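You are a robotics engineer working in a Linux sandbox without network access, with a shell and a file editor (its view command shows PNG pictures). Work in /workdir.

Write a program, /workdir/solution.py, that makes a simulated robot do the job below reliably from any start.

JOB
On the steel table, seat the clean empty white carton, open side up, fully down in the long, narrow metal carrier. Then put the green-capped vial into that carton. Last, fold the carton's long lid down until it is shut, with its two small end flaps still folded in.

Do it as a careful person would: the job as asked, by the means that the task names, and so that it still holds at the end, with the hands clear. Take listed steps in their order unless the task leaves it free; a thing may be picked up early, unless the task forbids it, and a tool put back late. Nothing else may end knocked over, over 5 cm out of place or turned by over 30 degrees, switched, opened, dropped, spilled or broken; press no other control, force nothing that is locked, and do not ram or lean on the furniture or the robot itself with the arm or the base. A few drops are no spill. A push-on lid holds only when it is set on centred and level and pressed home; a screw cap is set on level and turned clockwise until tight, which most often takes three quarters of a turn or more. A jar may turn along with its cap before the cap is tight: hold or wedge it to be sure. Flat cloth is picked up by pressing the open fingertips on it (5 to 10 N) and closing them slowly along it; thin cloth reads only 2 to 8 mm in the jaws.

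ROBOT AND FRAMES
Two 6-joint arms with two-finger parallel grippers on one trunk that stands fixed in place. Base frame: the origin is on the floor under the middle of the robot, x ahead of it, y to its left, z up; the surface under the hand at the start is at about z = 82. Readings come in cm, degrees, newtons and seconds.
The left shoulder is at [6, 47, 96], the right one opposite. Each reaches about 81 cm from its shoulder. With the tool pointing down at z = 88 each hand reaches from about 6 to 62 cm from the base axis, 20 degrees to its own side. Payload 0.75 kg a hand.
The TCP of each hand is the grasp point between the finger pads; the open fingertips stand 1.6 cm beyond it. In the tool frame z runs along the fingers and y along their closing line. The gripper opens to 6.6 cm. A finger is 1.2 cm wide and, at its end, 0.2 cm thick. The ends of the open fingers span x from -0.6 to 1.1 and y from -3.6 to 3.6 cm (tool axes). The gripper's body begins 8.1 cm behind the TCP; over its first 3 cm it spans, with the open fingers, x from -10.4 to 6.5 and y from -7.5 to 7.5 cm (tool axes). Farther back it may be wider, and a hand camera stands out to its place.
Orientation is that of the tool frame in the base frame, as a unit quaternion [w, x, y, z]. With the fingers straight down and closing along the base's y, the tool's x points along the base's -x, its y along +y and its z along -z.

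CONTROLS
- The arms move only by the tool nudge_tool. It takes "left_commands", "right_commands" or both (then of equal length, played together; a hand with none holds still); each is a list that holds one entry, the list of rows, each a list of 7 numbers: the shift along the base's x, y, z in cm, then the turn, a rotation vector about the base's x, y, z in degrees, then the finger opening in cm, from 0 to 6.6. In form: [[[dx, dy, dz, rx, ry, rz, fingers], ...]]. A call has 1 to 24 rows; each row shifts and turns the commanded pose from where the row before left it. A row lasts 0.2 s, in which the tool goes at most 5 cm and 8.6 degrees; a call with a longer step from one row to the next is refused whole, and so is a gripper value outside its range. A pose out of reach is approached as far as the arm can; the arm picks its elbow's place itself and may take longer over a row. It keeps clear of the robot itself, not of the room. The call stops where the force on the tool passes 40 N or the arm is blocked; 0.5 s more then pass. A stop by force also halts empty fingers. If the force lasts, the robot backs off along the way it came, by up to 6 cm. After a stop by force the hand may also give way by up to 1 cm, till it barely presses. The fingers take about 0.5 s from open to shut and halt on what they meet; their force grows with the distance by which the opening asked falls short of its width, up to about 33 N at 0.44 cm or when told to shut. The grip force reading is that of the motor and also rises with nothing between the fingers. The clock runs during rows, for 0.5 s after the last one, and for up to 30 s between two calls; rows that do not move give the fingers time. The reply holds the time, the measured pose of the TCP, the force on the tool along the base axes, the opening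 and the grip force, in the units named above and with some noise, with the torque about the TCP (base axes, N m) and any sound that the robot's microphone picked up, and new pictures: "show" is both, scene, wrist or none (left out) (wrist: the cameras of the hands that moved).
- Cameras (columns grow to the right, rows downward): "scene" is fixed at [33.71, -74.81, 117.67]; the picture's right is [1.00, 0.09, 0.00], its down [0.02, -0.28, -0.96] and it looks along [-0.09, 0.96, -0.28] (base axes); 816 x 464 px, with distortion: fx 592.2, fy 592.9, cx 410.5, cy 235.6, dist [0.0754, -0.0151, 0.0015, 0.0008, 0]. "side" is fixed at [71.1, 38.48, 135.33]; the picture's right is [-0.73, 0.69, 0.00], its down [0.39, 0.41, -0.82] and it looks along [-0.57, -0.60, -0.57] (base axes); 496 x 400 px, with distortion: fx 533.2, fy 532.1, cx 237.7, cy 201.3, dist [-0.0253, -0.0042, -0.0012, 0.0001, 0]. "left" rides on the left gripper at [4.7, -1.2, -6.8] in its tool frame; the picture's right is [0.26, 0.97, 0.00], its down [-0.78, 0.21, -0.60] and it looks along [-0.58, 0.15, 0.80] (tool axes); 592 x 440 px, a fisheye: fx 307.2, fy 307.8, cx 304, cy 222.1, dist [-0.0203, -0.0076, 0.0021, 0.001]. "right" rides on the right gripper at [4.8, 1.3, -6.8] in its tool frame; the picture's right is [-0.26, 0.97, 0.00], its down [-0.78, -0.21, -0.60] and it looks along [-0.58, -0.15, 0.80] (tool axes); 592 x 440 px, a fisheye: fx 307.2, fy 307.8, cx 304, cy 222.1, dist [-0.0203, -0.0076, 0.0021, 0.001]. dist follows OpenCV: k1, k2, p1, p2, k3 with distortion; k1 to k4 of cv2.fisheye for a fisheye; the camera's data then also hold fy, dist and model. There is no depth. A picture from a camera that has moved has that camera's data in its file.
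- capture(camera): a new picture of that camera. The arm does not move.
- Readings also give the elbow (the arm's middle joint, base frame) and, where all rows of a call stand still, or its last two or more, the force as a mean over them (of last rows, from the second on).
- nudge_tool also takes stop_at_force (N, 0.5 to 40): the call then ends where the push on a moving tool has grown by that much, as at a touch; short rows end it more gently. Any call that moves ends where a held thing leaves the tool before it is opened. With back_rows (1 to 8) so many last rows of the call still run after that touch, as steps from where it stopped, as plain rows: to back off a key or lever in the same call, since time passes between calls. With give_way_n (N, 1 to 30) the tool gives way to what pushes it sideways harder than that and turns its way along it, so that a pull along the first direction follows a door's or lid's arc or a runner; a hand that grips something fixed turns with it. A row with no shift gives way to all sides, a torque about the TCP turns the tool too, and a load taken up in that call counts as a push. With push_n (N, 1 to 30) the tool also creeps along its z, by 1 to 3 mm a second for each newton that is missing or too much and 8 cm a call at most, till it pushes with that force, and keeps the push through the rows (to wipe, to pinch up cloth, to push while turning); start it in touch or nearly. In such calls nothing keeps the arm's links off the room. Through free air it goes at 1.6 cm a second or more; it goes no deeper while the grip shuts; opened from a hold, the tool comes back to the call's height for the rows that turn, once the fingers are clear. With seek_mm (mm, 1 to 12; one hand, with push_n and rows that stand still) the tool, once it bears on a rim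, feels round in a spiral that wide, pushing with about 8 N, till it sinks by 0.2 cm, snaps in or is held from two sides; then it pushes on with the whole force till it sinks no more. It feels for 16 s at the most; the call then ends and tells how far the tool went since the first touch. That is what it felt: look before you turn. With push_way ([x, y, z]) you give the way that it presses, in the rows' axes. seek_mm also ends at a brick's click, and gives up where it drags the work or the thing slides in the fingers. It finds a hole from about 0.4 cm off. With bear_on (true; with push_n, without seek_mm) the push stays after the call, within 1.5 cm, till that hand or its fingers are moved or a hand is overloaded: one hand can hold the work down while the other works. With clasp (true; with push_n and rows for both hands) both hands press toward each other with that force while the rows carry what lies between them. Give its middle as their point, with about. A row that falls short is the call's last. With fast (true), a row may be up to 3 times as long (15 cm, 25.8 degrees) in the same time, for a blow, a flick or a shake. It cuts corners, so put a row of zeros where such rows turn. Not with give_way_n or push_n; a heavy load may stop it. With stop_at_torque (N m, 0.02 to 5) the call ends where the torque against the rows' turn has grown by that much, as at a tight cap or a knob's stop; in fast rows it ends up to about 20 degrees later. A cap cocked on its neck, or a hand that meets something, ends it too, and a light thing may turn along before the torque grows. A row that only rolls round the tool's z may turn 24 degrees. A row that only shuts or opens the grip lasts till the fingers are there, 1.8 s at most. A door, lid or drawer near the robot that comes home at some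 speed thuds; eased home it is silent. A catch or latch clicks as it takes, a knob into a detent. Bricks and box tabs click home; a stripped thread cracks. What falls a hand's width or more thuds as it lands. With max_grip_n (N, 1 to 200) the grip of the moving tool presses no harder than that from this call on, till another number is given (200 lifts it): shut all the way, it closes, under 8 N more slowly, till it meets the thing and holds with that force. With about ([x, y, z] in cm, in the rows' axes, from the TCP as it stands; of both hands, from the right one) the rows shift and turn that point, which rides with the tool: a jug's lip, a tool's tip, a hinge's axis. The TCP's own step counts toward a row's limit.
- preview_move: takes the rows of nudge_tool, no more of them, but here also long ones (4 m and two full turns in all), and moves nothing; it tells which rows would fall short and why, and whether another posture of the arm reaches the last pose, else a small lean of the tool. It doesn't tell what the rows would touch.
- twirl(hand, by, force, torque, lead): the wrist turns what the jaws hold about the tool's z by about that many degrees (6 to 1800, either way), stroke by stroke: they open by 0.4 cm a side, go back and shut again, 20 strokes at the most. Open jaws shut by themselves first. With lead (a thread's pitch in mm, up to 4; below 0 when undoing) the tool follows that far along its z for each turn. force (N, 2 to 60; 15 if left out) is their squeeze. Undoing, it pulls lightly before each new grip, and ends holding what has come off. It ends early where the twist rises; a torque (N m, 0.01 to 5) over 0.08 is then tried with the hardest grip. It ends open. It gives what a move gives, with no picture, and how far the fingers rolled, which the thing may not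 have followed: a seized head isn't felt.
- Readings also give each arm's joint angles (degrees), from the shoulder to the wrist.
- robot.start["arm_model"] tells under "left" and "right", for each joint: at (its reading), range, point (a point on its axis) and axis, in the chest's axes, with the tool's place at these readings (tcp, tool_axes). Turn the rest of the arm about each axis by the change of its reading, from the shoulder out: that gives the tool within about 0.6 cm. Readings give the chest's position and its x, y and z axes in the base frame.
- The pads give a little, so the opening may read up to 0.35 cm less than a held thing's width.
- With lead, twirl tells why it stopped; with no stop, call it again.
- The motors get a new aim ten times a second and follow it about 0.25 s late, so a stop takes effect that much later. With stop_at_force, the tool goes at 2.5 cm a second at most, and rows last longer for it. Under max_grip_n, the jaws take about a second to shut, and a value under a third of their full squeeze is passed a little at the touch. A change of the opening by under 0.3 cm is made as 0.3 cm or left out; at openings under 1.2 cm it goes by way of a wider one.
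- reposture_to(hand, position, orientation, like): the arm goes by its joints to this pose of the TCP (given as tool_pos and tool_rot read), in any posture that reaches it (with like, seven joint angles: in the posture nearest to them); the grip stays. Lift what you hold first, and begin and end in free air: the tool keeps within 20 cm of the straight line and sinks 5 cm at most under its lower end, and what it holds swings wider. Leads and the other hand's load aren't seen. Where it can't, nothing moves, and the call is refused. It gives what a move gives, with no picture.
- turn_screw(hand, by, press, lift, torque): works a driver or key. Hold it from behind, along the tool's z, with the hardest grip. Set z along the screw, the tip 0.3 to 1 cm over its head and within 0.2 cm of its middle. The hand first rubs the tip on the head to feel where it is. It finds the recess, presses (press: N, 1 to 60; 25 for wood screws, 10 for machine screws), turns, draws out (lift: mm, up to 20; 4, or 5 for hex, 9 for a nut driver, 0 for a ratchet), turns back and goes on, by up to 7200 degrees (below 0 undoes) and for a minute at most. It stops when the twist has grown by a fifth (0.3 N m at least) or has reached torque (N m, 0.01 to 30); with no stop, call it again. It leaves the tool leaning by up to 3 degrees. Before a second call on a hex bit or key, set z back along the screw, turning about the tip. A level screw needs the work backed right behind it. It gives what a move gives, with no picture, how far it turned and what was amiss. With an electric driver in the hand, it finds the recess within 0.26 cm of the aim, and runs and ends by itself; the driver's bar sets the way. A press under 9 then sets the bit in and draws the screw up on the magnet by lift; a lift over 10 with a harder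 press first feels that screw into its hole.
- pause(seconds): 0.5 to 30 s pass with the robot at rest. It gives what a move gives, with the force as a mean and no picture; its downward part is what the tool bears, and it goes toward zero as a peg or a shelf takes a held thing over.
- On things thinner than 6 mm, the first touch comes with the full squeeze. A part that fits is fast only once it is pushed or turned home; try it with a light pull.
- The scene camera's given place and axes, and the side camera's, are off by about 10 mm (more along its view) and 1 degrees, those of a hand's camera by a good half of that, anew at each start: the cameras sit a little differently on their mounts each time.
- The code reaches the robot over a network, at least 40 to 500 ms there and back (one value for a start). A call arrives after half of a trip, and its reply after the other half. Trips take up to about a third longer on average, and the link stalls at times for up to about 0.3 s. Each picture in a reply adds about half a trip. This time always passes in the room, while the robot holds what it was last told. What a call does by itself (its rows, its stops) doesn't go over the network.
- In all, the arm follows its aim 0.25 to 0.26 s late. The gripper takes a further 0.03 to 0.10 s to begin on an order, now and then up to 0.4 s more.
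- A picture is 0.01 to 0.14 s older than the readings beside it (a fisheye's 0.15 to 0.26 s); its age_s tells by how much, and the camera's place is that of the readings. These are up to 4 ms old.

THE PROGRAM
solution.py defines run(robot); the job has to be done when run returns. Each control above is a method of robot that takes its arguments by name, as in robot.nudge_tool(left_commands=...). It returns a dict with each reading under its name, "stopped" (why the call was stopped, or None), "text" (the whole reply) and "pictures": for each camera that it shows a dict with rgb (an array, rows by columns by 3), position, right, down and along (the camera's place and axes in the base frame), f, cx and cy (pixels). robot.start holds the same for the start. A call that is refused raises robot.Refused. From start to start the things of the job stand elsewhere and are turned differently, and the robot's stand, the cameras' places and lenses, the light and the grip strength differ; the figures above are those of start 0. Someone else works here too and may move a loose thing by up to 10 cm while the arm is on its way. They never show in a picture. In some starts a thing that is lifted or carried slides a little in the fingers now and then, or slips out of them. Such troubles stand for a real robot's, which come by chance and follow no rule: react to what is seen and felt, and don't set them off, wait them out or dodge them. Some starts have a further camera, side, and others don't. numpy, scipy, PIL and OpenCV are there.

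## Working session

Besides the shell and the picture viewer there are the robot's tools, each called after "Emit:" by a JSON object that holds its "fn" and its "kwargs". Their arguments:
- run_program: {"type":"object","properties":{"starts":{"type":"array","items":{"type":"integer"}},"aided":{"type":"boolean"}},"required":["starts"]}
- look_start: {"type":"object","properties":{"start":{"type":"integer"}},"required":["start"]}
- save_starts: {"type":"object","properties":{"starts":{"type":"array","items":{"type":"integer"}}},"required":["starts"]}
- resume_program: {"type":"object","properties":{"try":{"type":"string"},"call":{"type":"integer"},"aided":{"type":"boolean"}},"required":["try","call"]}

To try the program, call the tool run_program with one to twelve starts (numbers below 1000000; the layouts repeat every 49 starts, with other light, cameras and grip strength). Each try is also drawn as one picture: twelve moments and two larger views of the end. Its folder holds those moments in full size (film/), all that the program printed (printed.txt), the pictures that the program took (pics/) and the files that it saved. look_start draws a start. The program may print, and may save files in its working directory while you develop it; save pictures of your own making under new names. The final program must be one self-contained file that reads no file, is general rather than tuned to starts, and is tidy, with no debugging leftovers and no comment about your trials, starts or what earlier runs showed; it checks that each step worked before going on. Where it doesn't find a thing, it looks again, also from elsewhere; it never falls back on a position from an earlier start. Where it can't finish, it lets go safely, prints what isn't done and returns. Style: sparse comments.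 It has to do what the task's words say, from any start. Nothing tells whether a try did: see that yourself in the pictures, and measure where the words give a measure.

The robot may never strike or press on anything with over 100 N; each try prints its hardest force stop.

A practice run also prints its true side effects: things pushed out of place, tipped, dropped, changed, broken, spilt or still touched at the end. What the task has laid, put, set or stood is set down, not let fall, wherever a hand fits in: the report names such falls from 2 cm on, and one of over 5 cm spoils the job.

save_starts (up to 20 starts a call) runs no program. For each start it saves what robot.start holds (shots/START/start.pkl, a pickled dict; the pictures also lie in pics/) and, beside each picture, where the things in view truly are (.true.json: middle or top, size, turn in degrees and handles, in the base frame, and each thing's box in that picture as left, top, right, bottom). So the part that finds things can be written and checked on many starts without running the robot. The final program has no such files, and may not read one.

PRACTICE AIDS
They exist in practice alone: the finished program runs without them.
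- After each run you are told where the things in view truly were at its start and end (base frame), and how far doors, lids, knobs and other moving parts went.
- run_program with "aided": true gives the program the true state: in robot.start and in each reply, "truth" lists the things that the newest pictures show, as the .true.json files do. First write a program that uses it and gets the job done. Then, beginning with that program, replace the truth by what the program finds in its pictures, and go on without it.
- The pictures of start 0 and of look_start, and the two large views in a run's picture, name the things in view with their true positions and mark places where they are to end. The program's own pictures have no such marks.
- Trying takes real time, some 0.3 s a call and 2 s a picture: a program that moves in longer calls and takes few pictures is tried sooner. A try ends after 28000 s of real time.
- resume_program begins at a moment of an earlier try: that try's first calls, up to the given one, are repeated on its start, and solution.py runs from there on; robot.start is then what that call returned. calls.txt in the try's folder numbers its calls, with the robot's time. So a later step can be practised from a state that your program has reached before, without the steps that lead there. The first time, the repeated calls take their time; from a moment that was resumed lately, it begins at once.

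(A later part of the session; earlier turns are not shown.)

View /workdir/view/m_scene.png

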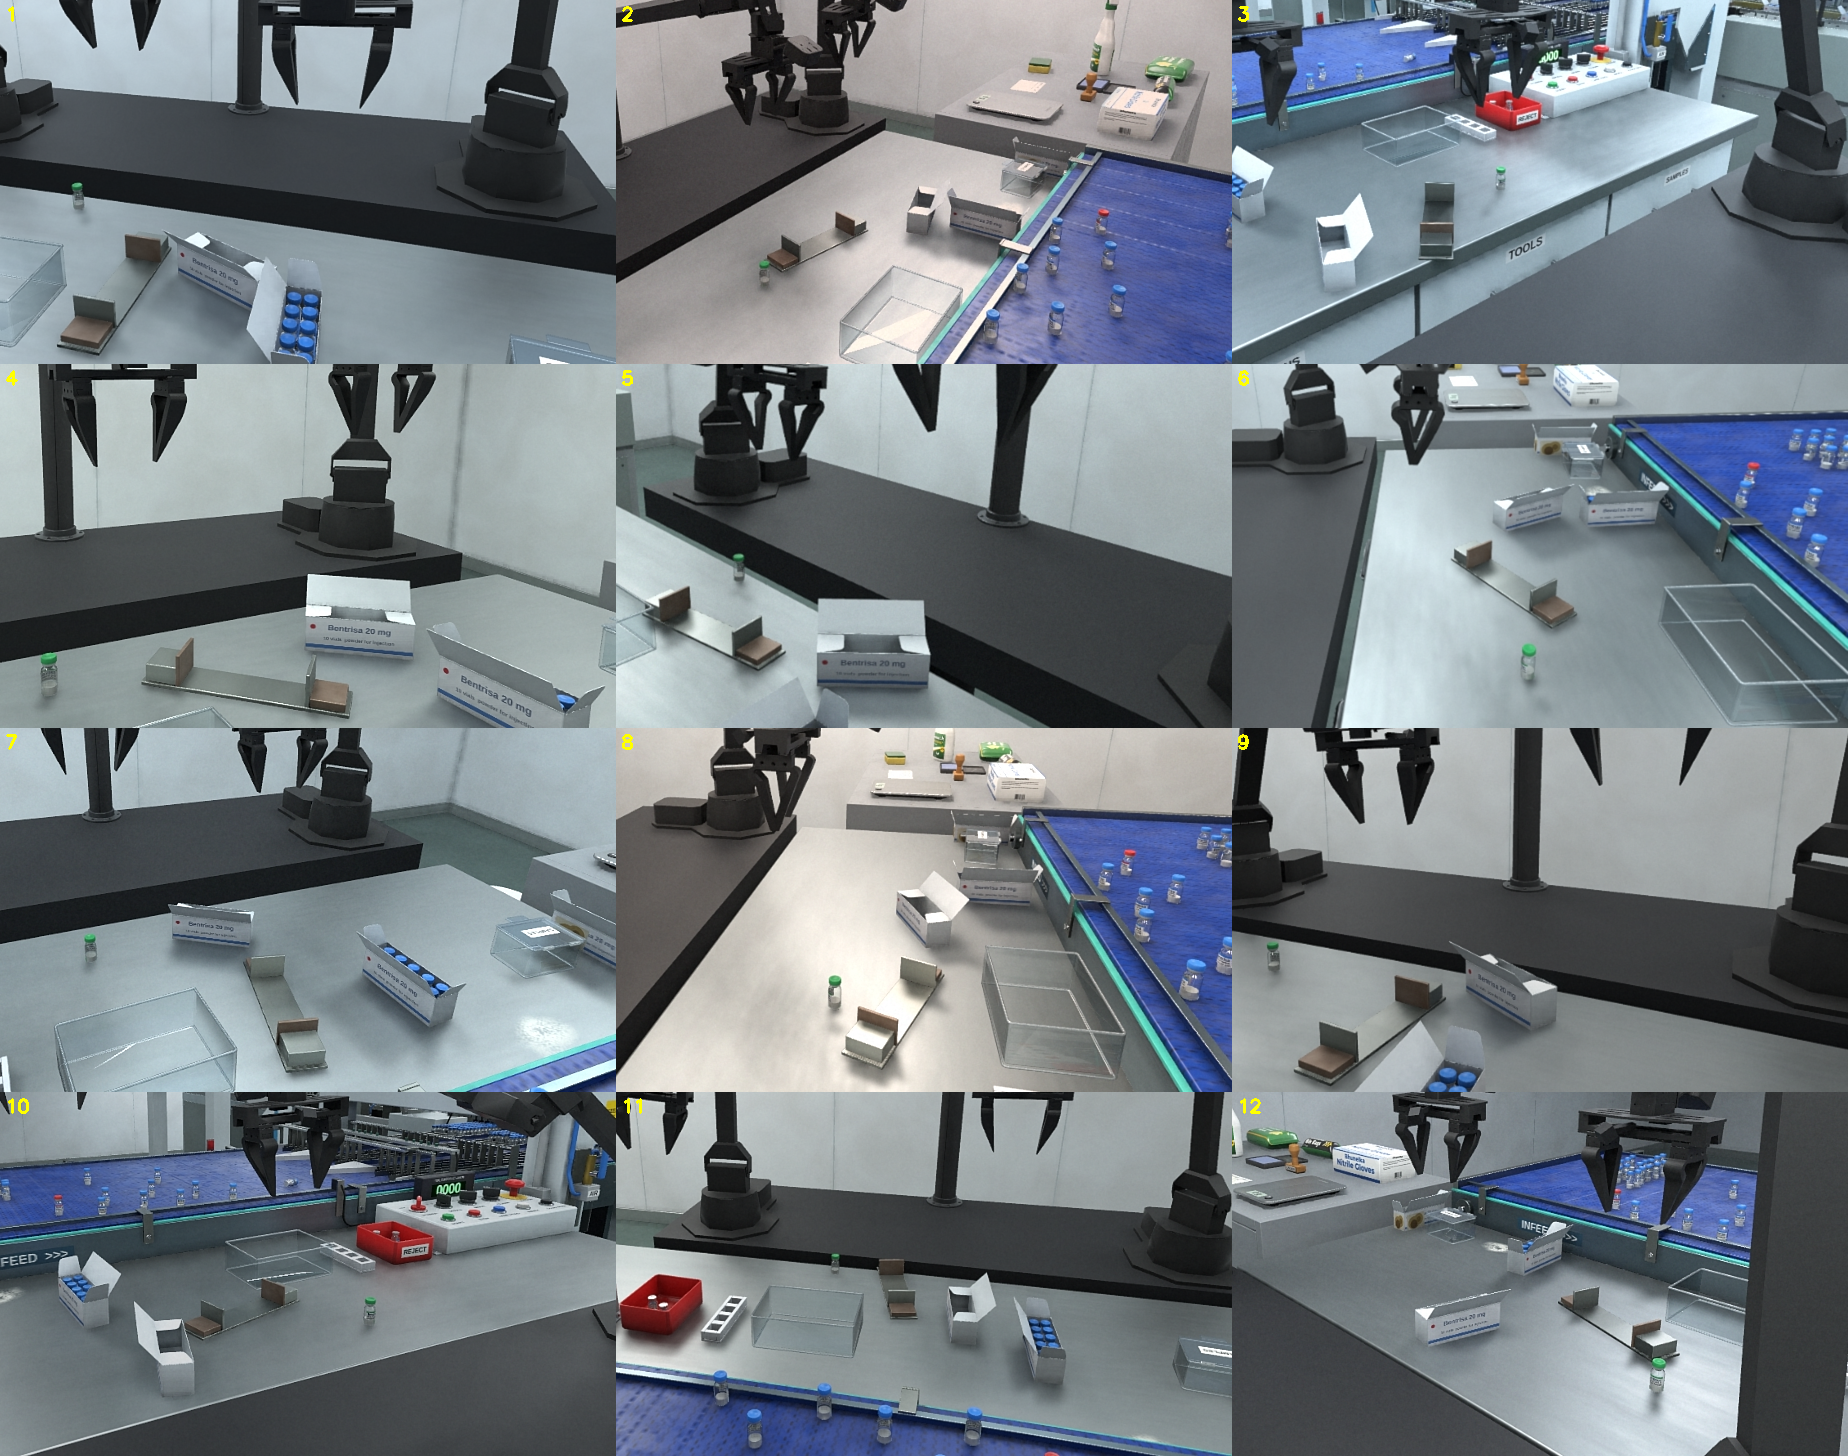

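View /workdir/view/m_left.png

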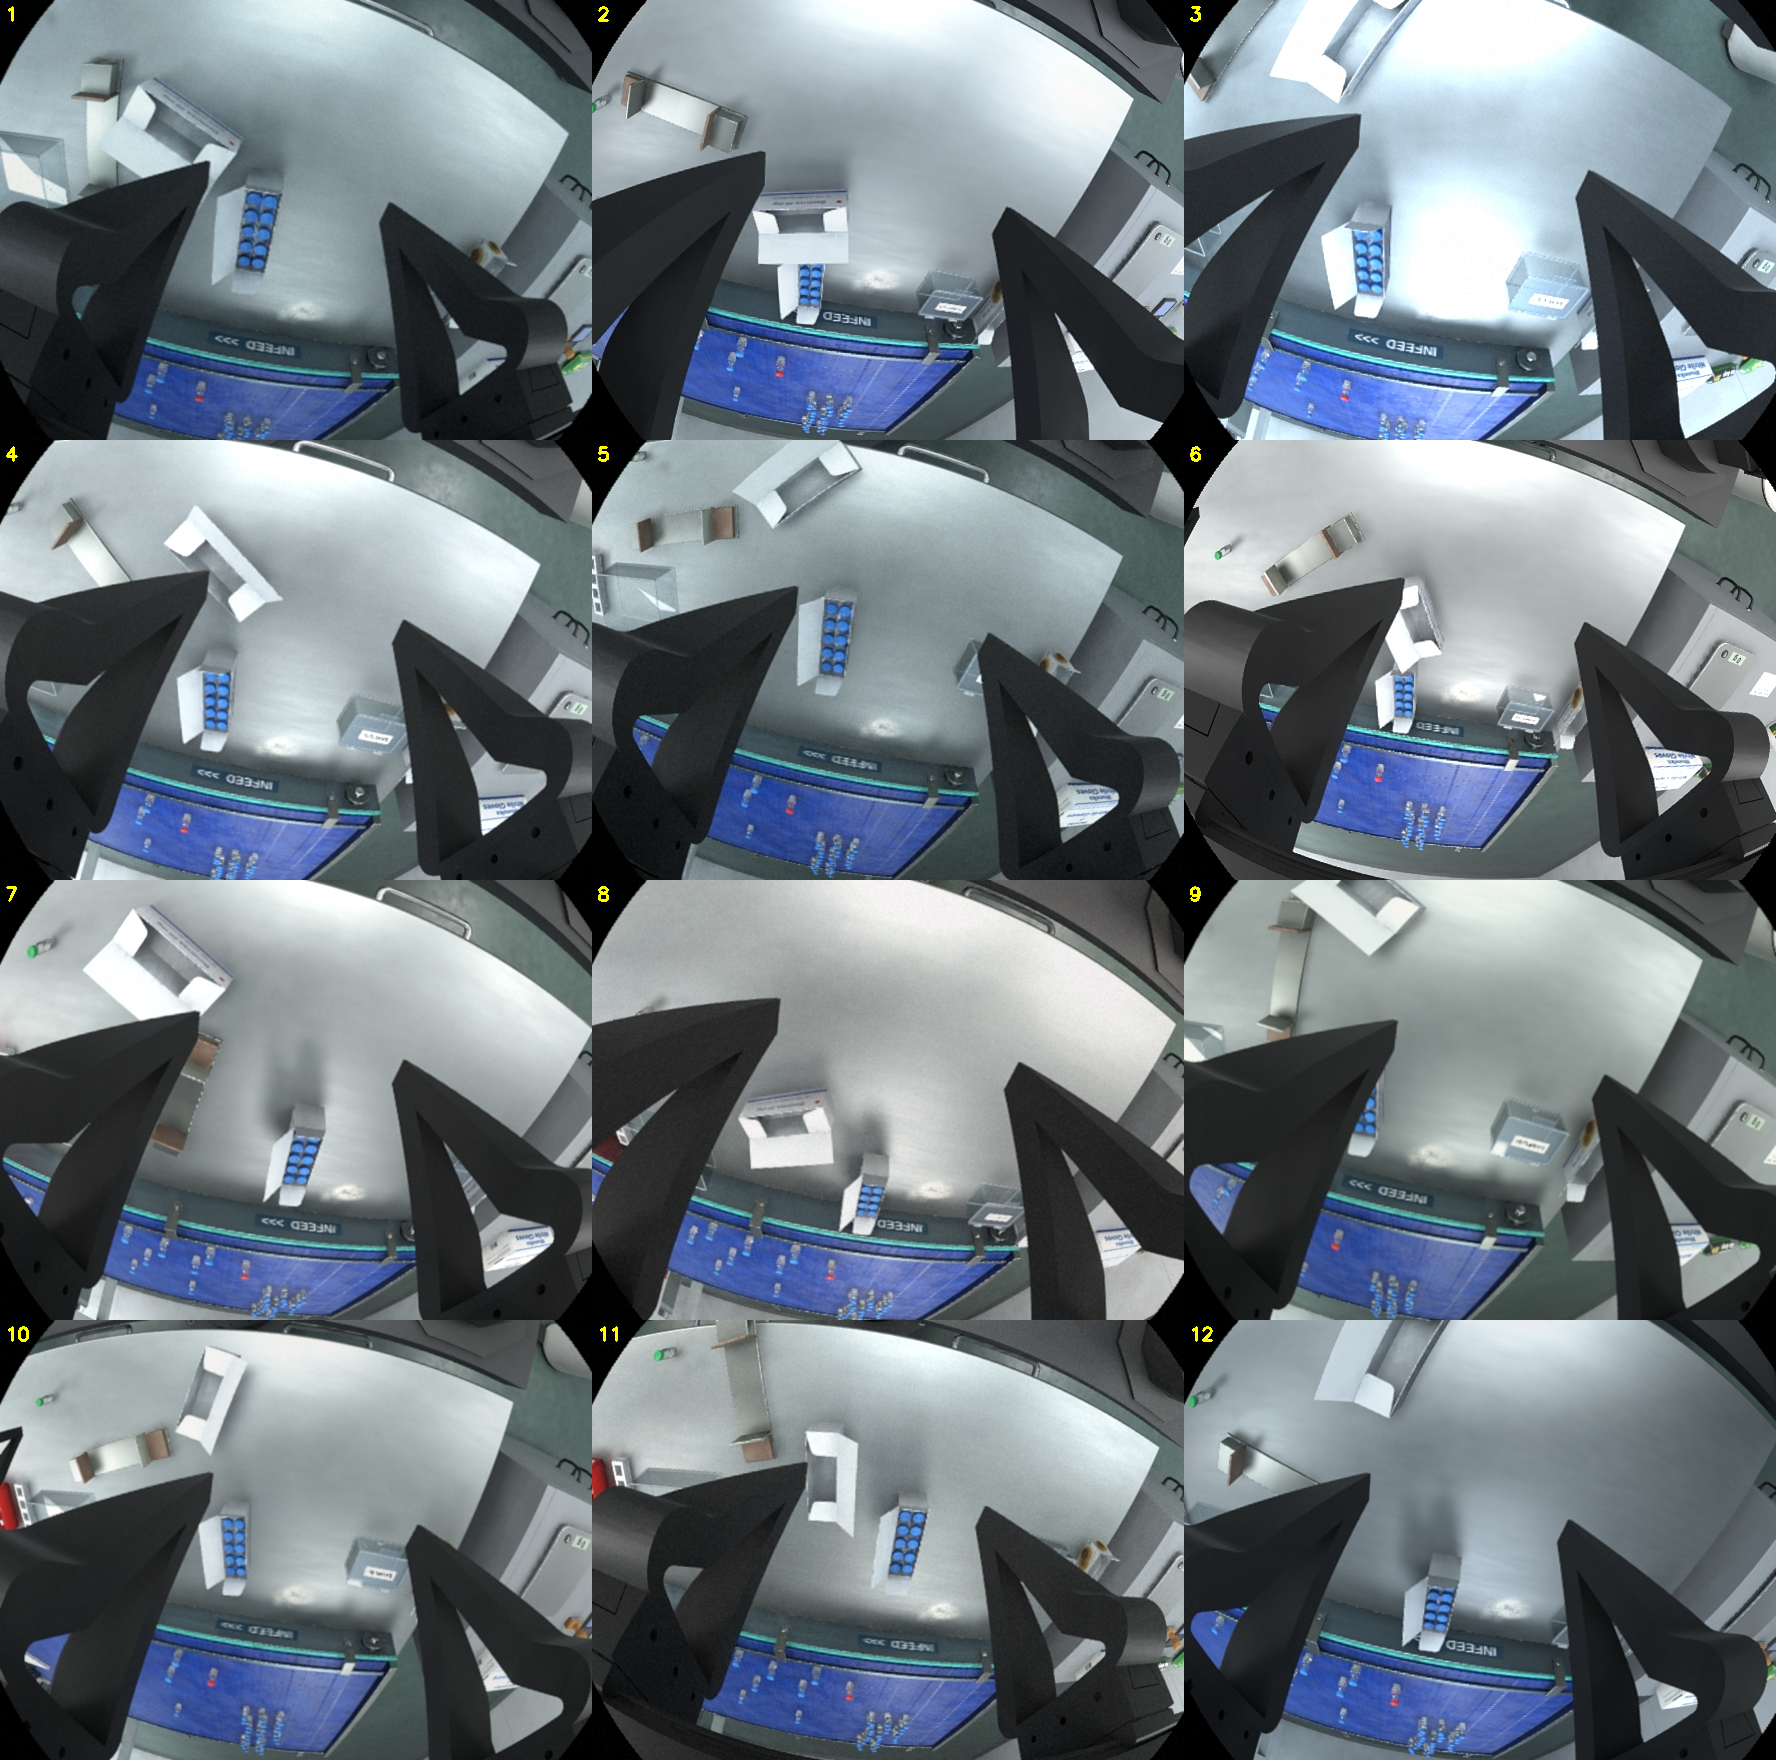

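View /workdir/view/m_side.png

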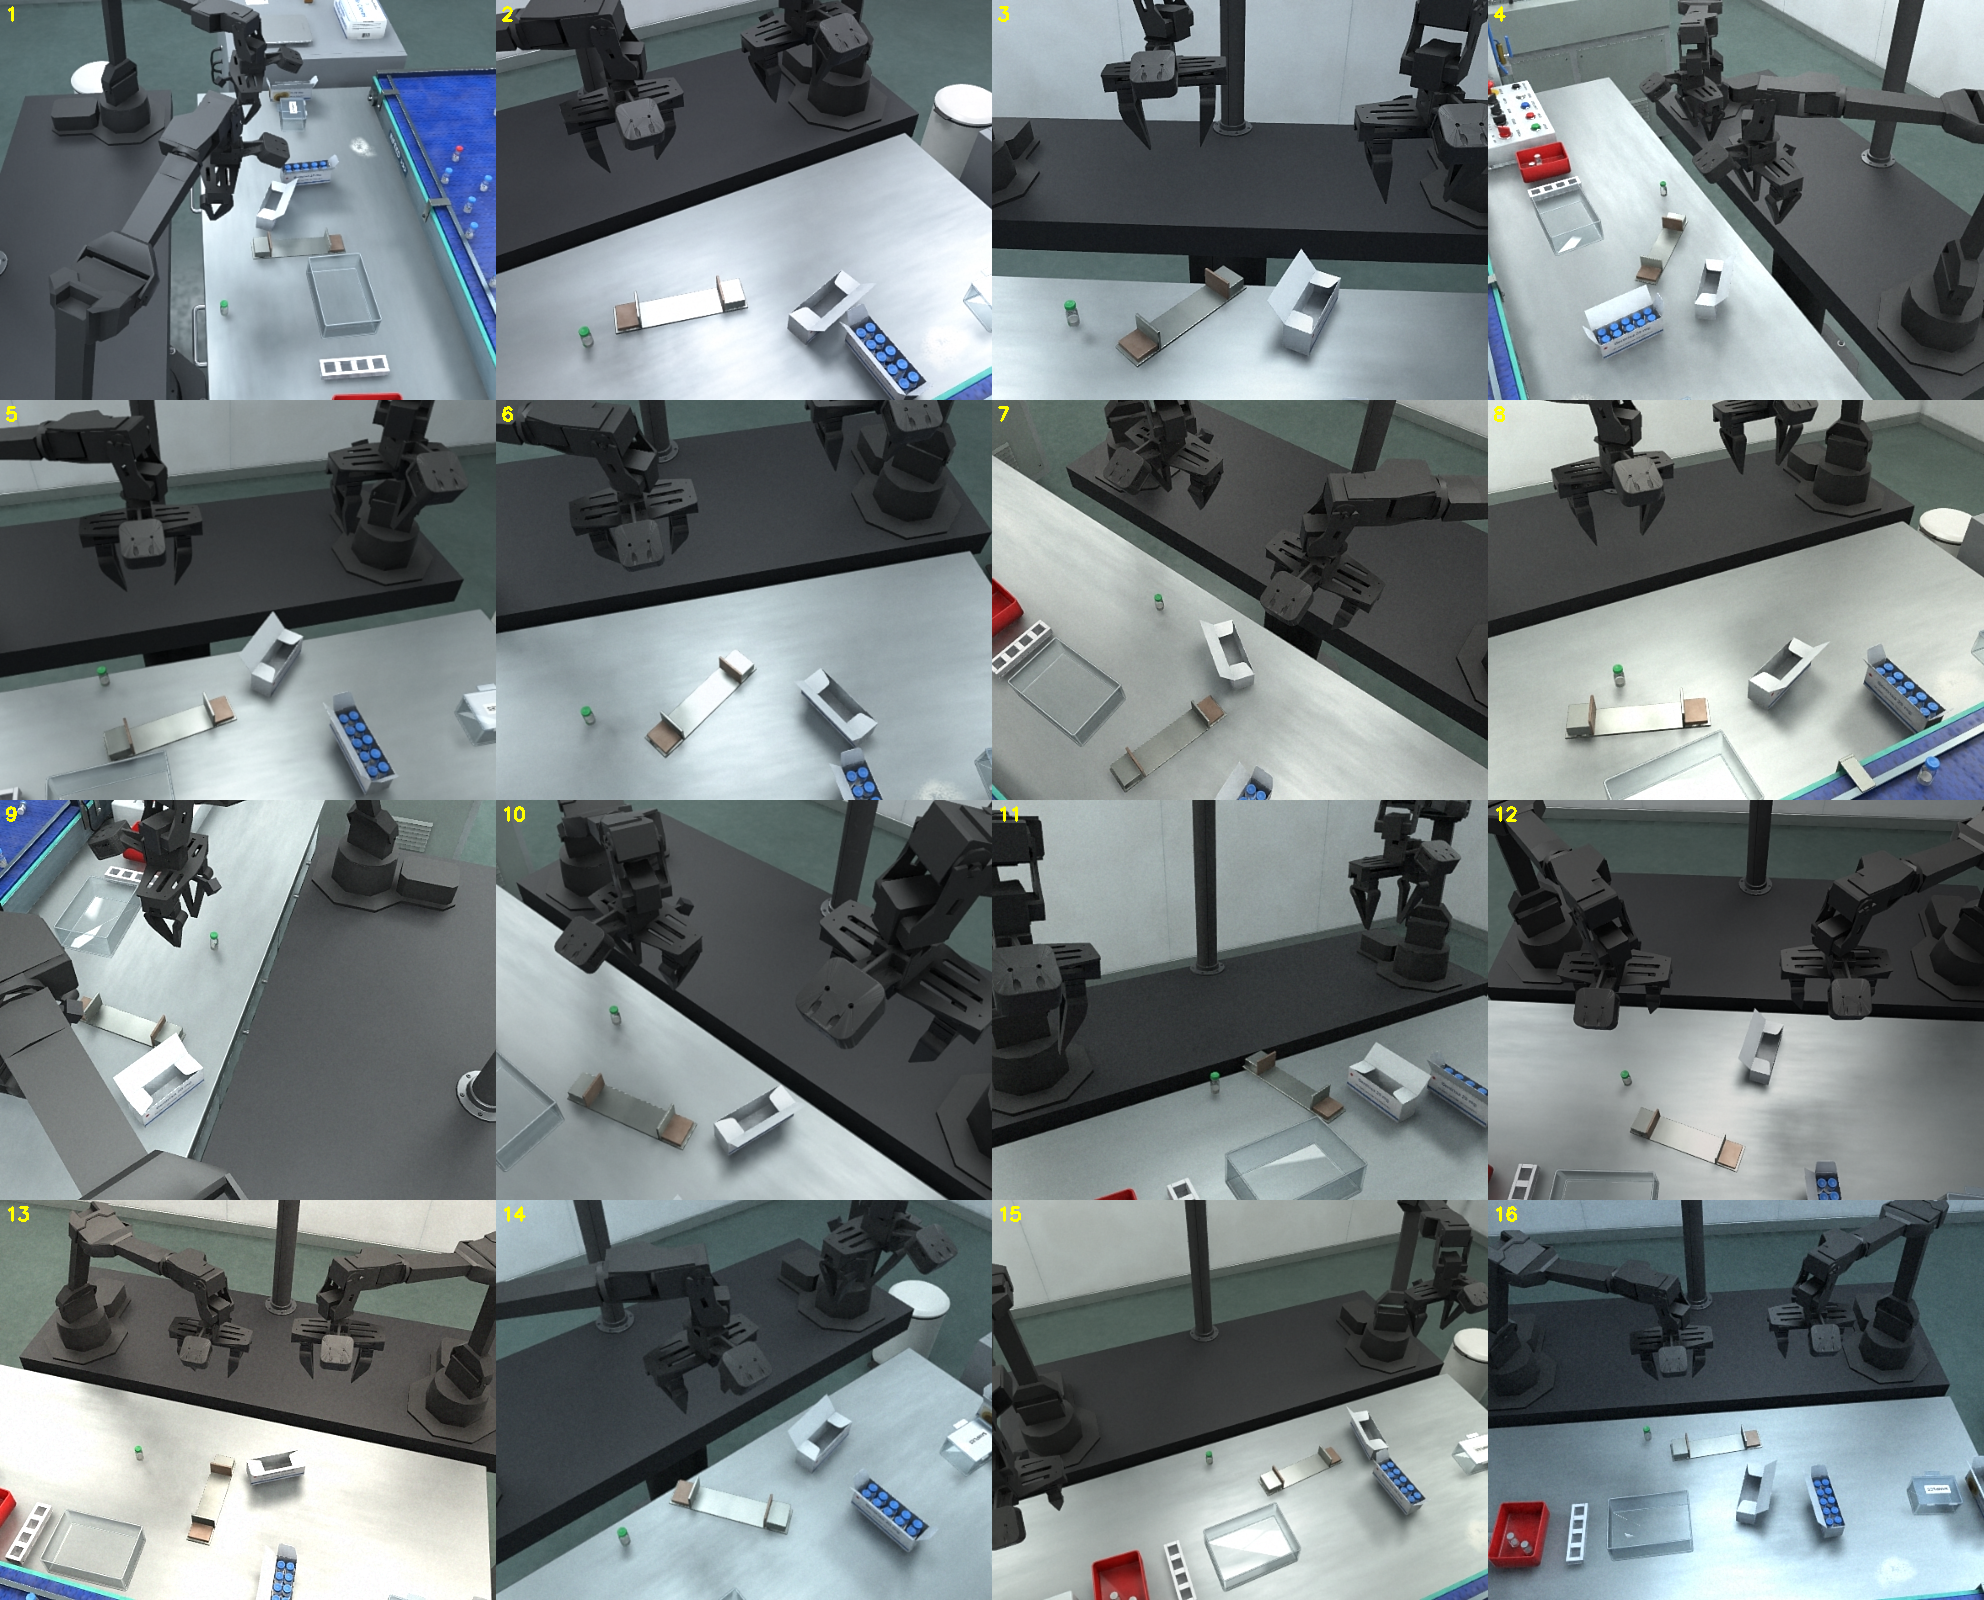

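```bash
cd /workdir; pip list 2>/dev/null | head -30; which gcc g++ cc; cat > solution.py <<'E'
import numpy as np, pickle, os, sys, time
from scipy.spatial.transform import Rotation as Rot

def quat(q): return Rot.from_quat([q[1],q[2],q[3],q[0]]).as_matrix()
DOWN=np.diag([-1.,1,-1])
def rz(a): return Rot.from_euler('z',a,degrees=True).as_matrix()
LOG=[]
class Arm:
    def __init__(s,robot,side):
        s.r=robot;s.side=side;s.read(robot.start);s.cp=s.p.copy();s.cR=s.R.copy();s.op=6.6
    def read(s,o):
        s.o=o;s.p=np.array(o[s.side+'_tool_pos']);s.R=quat(o[s.side+'_tool_rot'])
    def go(s,p=None,R=None,op=None,step=2.5,show='none',hold=1,**k):
        p=s.cp if p is None else np.array(p,float);R=s.cR if R is None else R
        if op is not None:s.op=op
        d=p-s.cp;w=Rot.from_matrix(R@s.cR.T).as_rotvec(degrees=True)
        n=max(1,int(np.ceil(max(np.linalg.norm(d)/step,np.linalg.norm(w)/8))))
        rows=[[*map(float,d/n),*map(float,w/n),s.op]]*n+[[0,0,0,0,0,0,s.op]]*hold
        while rows:
            o=s.r.nudge_tool(**{s.side+'_commands':[rows[:24]]},show=show if len(rows)<=24 else 'none',**k);rows=rows[24:]
        s.cp=p;s.cR=R;s.read(o)
        print(s.side,'t',o['t'],'cmd',np.round(p,2),'err',np.round(s.p-p,2),np.round(Rot.from_matrix(s.R@R.T).as_rotvec(degrees=True),1),'F',o[s.side+'_ft_force'],'op',o[s.side+'_opening'],o['stopped'])
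        LOG.append(o)
        return o
def run(robot):
    print(os.getcwd(),os.path.exists('/workdir/dev'),[m for m in dir(robot) if not m.startswith('_')])
    L=Arm(robot,'left');R=Arm(robot,'right')
    o=R.go([30,-35,108],DOWN)
    print(o['text']);print(o.keys())
    for op in (4,2,0):
        L.go(op=op,hold=4,show='wrist')
    L.go([36,5,108],DOWN,op=6.6,show='wrist')
    print(L.o['text'])
    L.go([40.8,5.3,100],rz(-16+90)@DOWN,show='both')
    L.go([40.8,5.3,94],show='wrist')
    for i in range(5): L.go(L.cp+[0.1,0,0])
    for i in range(8): L.go(L.cp-[0.1,0,0])
    for i in range(5): L.go(L.cp+[0,0.1,0])
    for i in range(8): L.go(L.cp-[0,0.1,0])
    for i in range(8): L.go(L.cp+[0,0,0.2])
    for i in range(8): L.go(L.cp-[0,0,0.2])
    L.go([40.8,5.3,100])
    L.go([40.8,5.3,96],rz(-16-90)@DOWN,show='wrist')
    L.go([30,30,108],DOWN)
    R.go([39,-13.7,100],rz(93)@DOWN,show='wrist')
    R.go([39,-13.7,93],show='wrist')
    R.go([39,-13.7,96],rz(3)@DOWN,show='wrist')
    R.go([29.8,-23.8,90],rz(3)@DOWN,show='wrist')
    pickle.dump(LOG,open('log.pkl','wb'))
E
```

```text
which: no gcc in (/usr/local/sbin:/usr/local/bin:/usr/sbin:/usr/bin:/sbin:/bin)
which: no g++ in (/usr/local/sbin:/usr/local/bin:/usr/sbin:/usr/bin:/sbin:/bin)
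which: no cc in (/usr/local/sbin:/usr/local/bin:/usr/sbin:/usr/bin:/sbin:/bin)
```

Emit:
{"fn": "run_program", "kwargs": {"starts": [0], "aided": true}}

```text
start 0: the program ran to its end; ended at 91 s after 56 calls; force stops 0; side effects: none; picture: runs/004_start0/film.png
truly, at the start (base frame, cm): empty carton middle [40.8, 5.3, 84.1], turned -16.0 degrees; carton carrier top [39.0, -13.7, 82.4], turned 3.0 degrees; green-capped vial middle [29.8, -23.8, 83.7], turned -90.0 degrees; empty carton top [40.8, 5.3, 82.2], turned -16.0 degrees; carton lid middle [43.8, 4.4, 87.6], turned to 130.2 degrees (shut 0.0, open 165.0); flip-off cap middle [29.8, -23.8, 85.6], turned -90.0 degrees; carton carrier middle [39.0, -13.7, 83.8], turned 3.0 degrees; front dust flap middle [39.6, 1.0, 86.1], turned to -0.0 degrees (shut 0.0, open 150.0); rear dust flap middle [42.1, 9.6, 86.1], turned to -0.0 degrees (shut 0.0, open 150.0); front dust flap middle [45.4, 12.0, 87.3], turned to 112.0 degrees (shut 0.0, open 150.0); transparent box middle [53.3, -23.0, 84.7], turned -88.0 degrees; packed vial middle [47.6, 11.3, 84.1], turned -75.0 degrees; packed vial middle [47.4, 13.0, 84.1], turned 153.0 degrees; carton lid middle [52.0, 9.5, 87.7], turned to 125.0 degrees (shut 0.0, open 165.0); packed vial middle [49.5, 13.2, 84.1], turned 81.0 degrees; packed vial middle [49.7, 11.5, 84.1], turned -37.0 degrees
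truly, at the end (base frame, cm): empty carton middle [40.8, 5.3, 84.1], turned -16.0 degrees; carton carrier top [39.0, -13.7, 82.4], turned 3.0 degrees; green-capped vial middle [29.8, -23.8, 83.7], turned -90.0 degrees; empty carton top [40.8, 5.3, 82.2], turned -16.0 degrees; carton lid middle [43.8, 4.4, 87.6], turned to 130.2 degrees (shut 0.0, open 165.0); flip-off cap middle [29.8, -23.8, 85.6], turned -90.0 degrees; carton carrier middle [39.0, -13.7, 83.8], turned 3.0 degrees; tool drawer middle [38.7, -21.8, 70.0], slid to 0.0 (shut 0.0, open 30.0); transparent box middle [53.3, -23.0, 84.7], turned -88.0 degrees; front dust flap middle [39.6, 1.0, 86.1], turned to -0.0 degrees (shut 0.0, open 150.0); vial rack middle [52.8, -37.5, 82.9], turned -90.0 degrees; sample box lid middle [51.6, 35.0, 86.8], turned to -0.0 degrees (shut 0.0, open 115.0); front dust flap middle [45.4, 12.0, 87.3], turned to 112.0 degrees (shut 0.0, open 150.0); rear dust flap middle [42.1, 9.6, 86.1], turned to -0.0 degrees (shut 0.0, open 150.0); lidded sample box middle [51.8, 35.0, 84.3], turned -94.0 degrees; carton lid middle [52.8, 43.2, 87.7], turned to 125.0 degrees (shut 0.0, open 165.0)
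truly, parts that move: carton lid turns from 0 (shut) to 165 (open) degrees: 130.2 at the start, 130.2 to 130.2 on the way, 130.2 at the end; front dust flap turns from 0 (shut) to 150 (open) degrees: -0 at the start, -0 to -0 on the way, -0 at the end; rear dust flap turns from 0 (shut) to 150 (open) degrees: -0 at the start, -0 to -0 on the way, -0 at the end; front dust flap turns from 0 (shut) to 150 (open) degrees: 112 at the start, 112 to 112 on the way, 112 at the end; carton lid turns from 0 (shut) to 165 (open) degrees: 125 at the start, 125 to 125 on the way, 125 at the end; front dust flap turns from 0 (shut) to 150 (open) degrees: 112 at the start, 112 to 112 on the way, 112 at the end; sample box lid turns from 0 (shut) to 115 (open) degrees: -0 at the start, -0 to -0 on the way, -0 at the end; carton lid turns from 0 (shut) to 165 (open) degrees: 125 at the start, 125 to 125 on the way, 125 at the end
5.1] op 6.61 None
left t 49.7 cmd [40.5  5.  94.2] err [-0.1   0.35 -0.49] [ 1.4 -0.1 -0.1] F [-11.4, 14.7, -4.7] op 6.61 None
left t 51.0 cmd [40.5  5.  94.4] err [-0.12  0.35 -0.61] [ 1.4 -0.1 -0.1] F [-10.4, 15.0, -6.1] op 6.61 None
left t 52.2 cmd [40.5  5.  94.6] err [-0.05  0.25 -0.28] [ 1.3 -0.3 -0.1] F [-12.8, 17.1, -5.8] op 6.61 None
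left t 53.4 cmd [40.5  5.  94.8] err [-0.08  0.26 -0.41] [ 1.4 -0.2 -0.1] F [-11.9, 15.4, -4.6] op 6.61 None
left t 54.7 cmd [40.5  5.  95. ] err [-0.07  0.28 -0.52] [ 1.4 -0.2 -0.1] F [-11.2, 13.7, -5.3] op 6.61 None
left t 55.9 cmd [40.5  5.  95.2] err [-0.05  0.21 -0.45] [ 1.3 -0.3 -0.1] F [-6.8, 8.9, -3.6] op 6.61 None
left t 57.1 cmd [40.5  5.  95.4] err [-0.05  0.22 -0.39] [ 1.3 -0.3 -0.1] F [-13.0, 16.2, -6.1] op 6.61 None
left t 58.3 cmd [40.5  5.  95.6] err [-0.06  0.23 -0.59] [ 1.3 -0.3 -0.1] F [-2.9, 4.5, -2.4] op 6.61 None
left t 59.5 cmd [40.5  5.  95.4] err [-0.06  0.23 -0.38] [ 1.3 -0.3 -0.1] F [-1.7, 2.9, 0.1] op 6.61 None
left t 60.7 cmd [40.5  5.  95.2] err [-0.04  0.21 -0.19] [ 1.3 -0.3 -0.1] F [5.8, -8.1, 5.5] op 6.61 None
left t 62.0 cmd [40.5  5.  95. ] err [-0.05  0.24 -0.27] [ 1.3 -0.3 -0.1] F [8.3, -9.1, 4.7] op 6.61 None
left t 63.2 cmd [40.5  5.  94.8] err [-0.06  0.2  -0.21] [ 1.3 -0.2 -0.3] F [6.9, -9.0, 4.7] op 6.61 None
left t 64.4 cmd [40.5  5.  94.6] err [-0.04  0.18 -0.09] [ 1.3 -0.3 -0.3] F [3.2, -4.2, 3.4] op 6.61 None
left t 65.6 cmd [40.5  5.  94.4] err [-0.04  0.18 -0.1 ] [ 1.1 -0.3 -0.3] F [5.6, -7.4, 4.7] op 6.61 None
left t 66.8 cmd [40.5  5.  94.2] err [-0.01  0.15 -0.03] [ 1.2 -0.4 -0.3] F [5.0, -7.0, 5.3] op 6.61 None
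left t 68.1 cmd [40.5  5.  94. ] err [-0.05  0.18 -0.12] [ 1.2 -0.4 -0.3] F [6.7, -6.6, 4.8] op 6.61 None
left t 69.7 cmd [ 40.8   5.3 100. ] err [-0.26  0.04  0.08] [ 1.  -0.5 -0.3] F [-18.5, 21.3, -9.8] op 6.61 None
left t 75.3 cmd [40.8  5.3 96. ] err [-0.09  0.18  0.28] [0.2 1.6 0.2] F [3.9, -4.4, 6.1] op 6.61 None
left t 79.3 cmd [ 30.  30. 108.] err [ 0.22 -0.33  0.19] [-0.5  0.6 -0.5] F [10.1, -7.1, 4.3] op 6.61 None
right t 82.7 cmd [ 39.  -13.7 100. ] err [-0.07 -0.14  0.12] [-0.   1.8 -0.6] F [-15.8, -15.3, -7.2] op 6.61 None
right t 84.5 cmd [ 39.  -13.7  93. ] err [0.   0.   0.78] [ 0.5  1.2 -0.2] F [2.9, 3.2, 6.9] op 6.61 None
right t 88.0 cmd [ 39.  -13.7  96. ] err [-0.11 -0.3  -1.65] [-1.1  1.5  0.2] F [-2.0, -3.1, -8.6] op 6.61 None
right t 90.4 cmd [ 29.8 -23.8  90. ] err [-0.03  0.15 -0.34] [-0.5  0.7  0.1] F [12.1, 12.9, -2.6] op 6.61 None
```

```bash
cd /workdir; ls -R runs/004_start0 | head -60; head -c 9000 runs/004_start0/printed.txt | cut -c1-260; head -12 runs/004_start0/calls.txt | cut -c1-200
```

```text
runs/004_start0:
calls.txt
film
film.png
log.pkl
pics
printed.txt
solution.py

runs/004_start0/film:
00_0s.png
01_7s.png
02_20s.png
03_26s.png
04_32s.png
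05_45s.png
06_51s.png
07_63s.png
08_70s.png
09_75s.png
10_88s.png
11_91s.png

runs/004_start0/pics:
000_left.json
000_left.png
000_right.json
000_right.png
000_scene.json
000_scene.png
000_side.json
000_side.png
002_left.json
002_left.png
003_left.json
003_left.png
005_left.json
005_left.png
006_left.json
006_left.png
007_left.json
007_left.png
007_scene.json
007_scene.png
008_left.json
008_left.png
061_left.json
061_left.png
064_right.json
064_right.png
066_right.json
066_right.png
067_right.json
067_right.png
069_right.json
069_right.png
/workdir/runs/004_start0 True ['Refused', 'start']
right t 2.7 cmd [ 30. -35. 108.] err [0.37 0.2  0.17] [ 0.2  0.2 -0.1] F [11.7, 7.2, 7.0] op 6.61 None
t: 2.7
left_tool_pos: [26.93, 10.95, 108.44]
left_tool_rot: [-0.003, 0.0, 1.0, 0.006]
left_ft_force: [-0.9, 1.2, -1.2]
left_torque: [-0.13, -0.04, 0.01]
left_opening: 6.61
left_grip_force: 0.0
left_joint angles: [59.9, 12.4, 0.0, 69.2, 0.0, 99.2, 59.8]
left_elbow: [12.2, 36.39, 124.0]
right_tool_pos: [30.37, -34.8, 108.17]
right_tool_rot: [-0.002, 0.001, 1.0, 0.002]
right_ft_force: [11.7, 7.2, 7.0]
right_torque: [0.05, -0.36, -0.04]
right_opening: 6.61
right_grip_force: 0.2
right_joint angles: [26.4, -16.2, 0.0, 103.0, 0.3, 93.4, 26.5]
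right_elbow: [3.61, -48.19, 126.52]
right joints allow a turn about the tool's z of: [140.0, -200.0]
chest position: [-0.0, 0.0, 96.01]
chest axes: [[1.0, 0.0, 0.0], [0.0, 1.0, 0.0], [0.0, 0.0, 1.0]]
dict_keys(['stopped', 'text', 't', 'left_tool_pos', 'left_tool_rot', 'left_ft_force', 'left_torque', 'left_opening', 'left_grip_force', 'left_joint angles', 'left_elbow', 'right_tool_pos', 'right_tool_rot', 'right_ft_force', 'right_torque', 'right_opening', 'r
left t 4.7 cmd [ 26.92  10.95 108.44] err [0.01 0.01 0.  ] [0. 0. 0.] F [-0.6, 1.5, -1.4] op 3.99 None
left t 6.8 cmd [ 26.92  10.95 108.44] err [0.01 0.01 0.01] [0. 0. 0.] F [-1.4, 1.4, -1.4] op 1.99 None
left t 9.0 cmd [ 26.92  10.95 108.44] err [0.02 0.01 0.01] [0. 0. 0.] F [-0.3, 1.0, -1.1] op 0.0 None
left t 11.2 cmd [ 36.   5. 108.] err [-0.2  -0.08  0.27] [-0.7 -0.3  0.1] F [-3.9, 3.8, 0.1] op 6.61 None
t: 11.2
left_tool_pos: [35.8, 4.92, 108.27]
left_tool_rot: [0.003, -0.001, 1.0, -0.006]
left_ft_force: [-3.9, 3.8, 0.1]
left_torque: [-0.27, -0.21, 0.07]
left_opening: 6.61
left_grip_force: 0.0
left_joint angles: [54.7, 45.6, 0.0, 13.3, 0.1, 120.3, 54.8]
left_elbow: [20.79, 26.1, 112.7]
right_tool_pos: [30.23, -34.88, 108.12]
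right_tool_rot: [-0.004, 0.002, 1.0, 0.002]
right_ft_force: [8.0, 6.8, 2.1]
right_torque: [0.01, -0.2, -0.03]
right_opening: 6.61
right_grip_force: 0.0
right_joint angles: [26.3, -16.4, 0.0, 103.3, 0.3, 93.4, 26.5]
right_elbow: [3.5, -48.19, 126.51]
left joints allow a turn about the tool's z of: [230.0, -120.0]
chest position: [-0.0, 0.0, 96.01]
chest axes: [[1.0, 0.0, 0.0], [0.0, 1.0, 0.0], [0.0, 0.0, 1.0]]
left t 14.4 cmd [ 40.8   5.3 100. ] err [-0.27  0.04  0.4 ] [ 0.7 -0.6 -0.6] F [1.8, -4.3, 6.9] op 6.61 None
left t 16.3 cmd [40.8  5.3 94. ] err [ 0.   -0.05  0.3 ] [ 0.7 -0.6 -0.5] F [2.0, -4.6, 5.4] op 6.61 None
left t 17.7 cmd [40.9  5.3 94. ] err [-0.09 -0.03  0.25] [ 0.7 -0.6 -0.5] F [1.1, -2.4, 4.9] op 6.61 None
left t 18.9 cmd [41.   5.3 94. ] err [-0.14  0.02  0.19] [ 0.8 -0.5 -0.4] F [4.0, -4.9, 5.0] op 6.61 None
left t 20.1 cmd [41.1  5.3 94. ] err [-0.22  0.03  0.17] [ 0.8 -0.5 -0.4] F [-7.2, 8.3, 0.3] op 6.61 None
left t 21.3 cmd [41.2  5.3 94. ] err [-0.3   0.04  0.16] [ 0.9 -0.6 -0.3] F [-8.7, 9.2, -1.7] op 6.61 None
left t 22.6 cmd [41.3  5.3 94. ] err [-0.33  0.08  0.04] [ 1.  -0.5 -0.3] F [-14.9, 15.8, -3.6] op 6.61 None
left t 23.9 cmd [41.2  5.3 94. ] err [-0.22  0.1   0.02] [ 1.  -0.5 -0.3] F [-0.6, -0.6, 3.2] op 6.61 None
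left t 25.1 cmd [41.1  5.3 94. ] err [-0.13  0.14 -0.02] [ 1.  -0.5 -0.3] F [4.5, -7.2, 4.8] op 6.61 None
left t 26.3 cmd [41.   5.3 94. ] err [-0.04  0.16 -0.06] [ 1.  -0.4 -0.3] F [6.9, -6.4, 5.2] op 6.61 None
left t 27.5 cmd [40.9  5.3 94. ] err [ 0.07  0.16 -0.11] [ 1.  -0.4 -0.3] F [5.0, -5.6, 3.7] op 6.61 None
left t 28.7 cmd [40.8  5.3 94. ] err [ 0.06  0.2  -0.3 ] [ 1.4 -0.3 -0.3] F [8.2, -8.9, 6.2] op 6.61 None
left t 29.9 cmd [40.7  5.3 94. ] err [ 0.01  0.24 -0.52] [ 1.5 -0.  -0.3] F [8.3, -10.9, 3.7] op 6.61 None
left t 31.2 cmd [40.6  5.3 94. ] err [ 0.03  0.27 -0.67] [ 1.6  0.  -0.3] F [11.4, -11.1, 4.9] op 6.61 None
left t 32.5 cmd [40.5  5.3 94. ] err [ 0.04  0.26 -0.79] [ 1.7  0.2 -0.2] F [11.8, -13.2, 3.7] op 6.61 None
left t 33.7 cmd [40.5  5.4 94. ] err [ 0.01  0.17 -0.83] [ 1.8  0.1 -0.2] F [11.7, -13.2, 4.4] op 6.61 None
left t 34.9 cmd [40.5  5.5 94. ] err [-0.08  0.19 -1.08] [ 2.   0.4 -0.2] F [13.4, -15.9, 2.9] op 6.61 None
left t 36.1 cmd [40.5  5.6 94. ] err [-0.16  0.18 -1.38] [ 2.2  0.5 -0.2] F [15.9, -18.0, 2.0] op 6.61 None
left t 37.4 cmd [40.5  5.7 94. ] err [-0.21  0.12 -1.45] [ 2.3  0.6 -0.2] F [16.1, -19.8, 2.4] op 6.61 None
left t 38.6 cmd [40.5  5.8 94. ] err [-0.27  0.13 -1.75] [ 2.5  0.7 -0.1] F [17.6, -20.7, 1.6] op 6.61 None
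left t 39.8 cmd [40.5  5.7 94. ] err [-0.25  0.22 -1.71] [ 2.4  0.6 -0.2] F [-2.6, 3.9, -7.1] op 6.61 None
left t 41.1 cmd [40.5  5.6 94. ] err [-0.17  0.25 -1.44] [ 2.2  0.5 -0.1] F [-1.6, 1.4, -6.0] op 6.61 None
left t 42.4 cmd [40.5  5.5 94. ] err [-0.16  0.34 -1.4 ] [ 2.1  0.4 -0.2] F [-5.0, 6.1, -7.6] op 6.61 None
left t 43.6 cmd [40.5  5.4 94. ] err [-0.16  0.38 -1.24] [ 2.1  0.4 -0.2] F [-5.9, 8.6, -5.8] op 6.61 None
left t 44.8 cmd [40.5  5.3 94. ] err [-0.08  0.41 -1.02] [ 1.9  0.3 -0.2] F [-7.2, 10.0, -6.3] op 6.61 None
left t 46.0 cmd [40.5  5.2 94. ] err [-0.09  0.4  -0.87] [ 1.8  0.1 -0.1] F [-8.0, 11.5, -5.9] op 6.61 None
left t 47.3 cmd [40.5  5.1 94. ] err [-0.1   0.39 -0.61] [ 1.6  0.  -0.1] F [-9.8, 13.8, -5.9] op 6.61 None
left t 48.5 cmd [40.5  5.  94. ] err [-0.11  0.46 -0.59] [ 1.6  0.  -0.3] F [-8.2, 11.8, -5.1] op 6.61 None
left t 49.7 cmd [40.5  5.  94.2] err [-0.1   0.35 -0.49] [ 1.4 -0.1 -0.1] F [-11.4, 14.7, -4.7] op 6.61 None
left t 51.0 cmd [40.5  5.  94.4] err [-0.12  0.35 -0.61] [ 1.4 -0.1 -0.1] F [-10.4, 15.0, -6.1] op 6.61 None
left t 52.2 cmd [40.5  5.  94.6] err [-0.05  0.25 -0.28] [ 1.3 -0.3 -0.1] F [-12.8, 17.1, -5.8] op 6.61 None
left t 53.4 cmd [40.5  5.  94.8] err [-0.08  0.26 -0.41] [ 1.4 -0.2 -0.1] F [-11.9, 15.4, -4.6] op 6.61 None
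left t 54.7 cmd [40.5  5.  95. ] err [-0.07  0.28 -0.52] [ 1.4 -0.2 -0.1] F [-11.2, 13.7, -5.3] op 6.61 None
left t 55.9 cmd [40.5  5.  95.2] err [-0.05  0.21 -0.45] [ 1.3 -0.3 -0.1] F [-6.8, 8.9, -3.6] op 6.61 None
left t 57.1 cmd [40.5  5.  95.4] err [-0.05  0.22 -0.39] [ 1.3 -0.3 -0.1] F [-13.0, 16.2, -6.1] op 6.61 None
left t 58.3 cmd [40.5  5.  95.6] err [-0.06  0.23 -0.59] [ 1.3 -0.3 -0.1] F [-2.9, 4.5, -2.4] op 6.61 None
left t 59.5 cmd [40.5  5.  95.4] err [-0.06  0.23 -0.38] [ 1.3 -0.3 -0.1] F [-1.7, 2.9, 0.1] op 6.61 None
left t 60.7 cmd [40.5  5.  95.2] err [-0.04  0.21 -0.19] [ 1.3 -0.3 -0.1] F [5.8, -8.1, 5.5] op 6.61 None
left t 62.0 cmd [40.5  5.  95. ] err [-0.05  0.24 -0.27] [ 1.3 -0.3 -0.1] F [8.3, -9.1, 4.7] op 6.61 None
left t 63.2 cmd [40.5  5.  94.8] err [-0.06  0.2  -0.21] [ 1.3 -0.2 -0.3] F [6.9, -9.0, 4.7] op 6.61 None
left t 64.4 cmd [40.5  5.  94.6] err [-0.04  0.18 -0.09] [ 1.3 -0.3 -0.3] F [3.2, -4.2, 3.4] op 6.61 None
left t 65.6 cmd [40.5  5.  94.4] err [-0.04  0.18 -0.1 ] [ 1.1 -0.3 -0.3] F [5.6, -7.4, 4.7] op 6.61 None
left t 66.8 cmd [40.5  5.  94.2] err [-0.01  0.15 -0.03] [ 1.2 -0.4 -0.3] F [5.0, -7.0, 5.3] op 6.61 None
left t 68.1 cmd [40.5  5.  94. ] err [-0.05  0.18 -0.12] [ 1.2 -0.4 -0.3] F [6.7, -6.6, 4.8] op 6.61 None
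left t 69.7 cmd [ 40.8   5.3 100. ] err [-0.26  0.04  0.08] [ 1.  -0.5 -0.3] F [-18.5, 21.3, -9.8] op 6.61 None
left t 75.3 cmd [40.8  5.3 96. ] err [-0.09  0.18  0.28] [0.2 1.6 0.2] F [3.9, -4.4, 6.1] op 6.61 None
left t 79.3 cmd [ 30.  30. 108.] err [ 0.22 -0.33  0.19] [-0.5  0.6 -0.5] F [10.1, -7.1, 4.3] op 6.61 None
right t 82.7 cmd [ 39.  -13.7 100. ] err [-0.07 -0.14  0.12] [-0.   1.8 -0.6] F [-15.8, -15.3, -7.2] op 6.61 None
right t 84.5 cmd [ 39.  -13.7  93. ] err [0.   0.   0.78] [ 0.5  1.2 -0.2] F [2.9, 3.2, 6.9] op 6.61 None
right t 88.0 cmd [ 39.  -13.7  96. ] err [-0.11 -0.3  -1.65] [-1.1  1.5  0.2] F [-2.0, -3.1, -8.6] op 6.61 None
right t 90.4 cmd [ 29.8 -23.8  90. ] err [-0.03  0.15 -0.34] [-0.5  0.7  0.1] F [12.1, 12.9, -2.6] op 6.61 None
1 2.7 s nudge_tool
2 4.7 s nudge_tool
3 6.8 s nudge_tool
4 9.0 s nudge_tool
5 11.2 s nudge_tool
6 14.4 s nudge_tool
7 16.3 s nudge_tool
8 17.7 s nudge_tool
9 18.9 s nudge_tool
10 20.1 s nudge_tool
11 21.3 s nudge_tool
12 22.6 s nudge_tool
```

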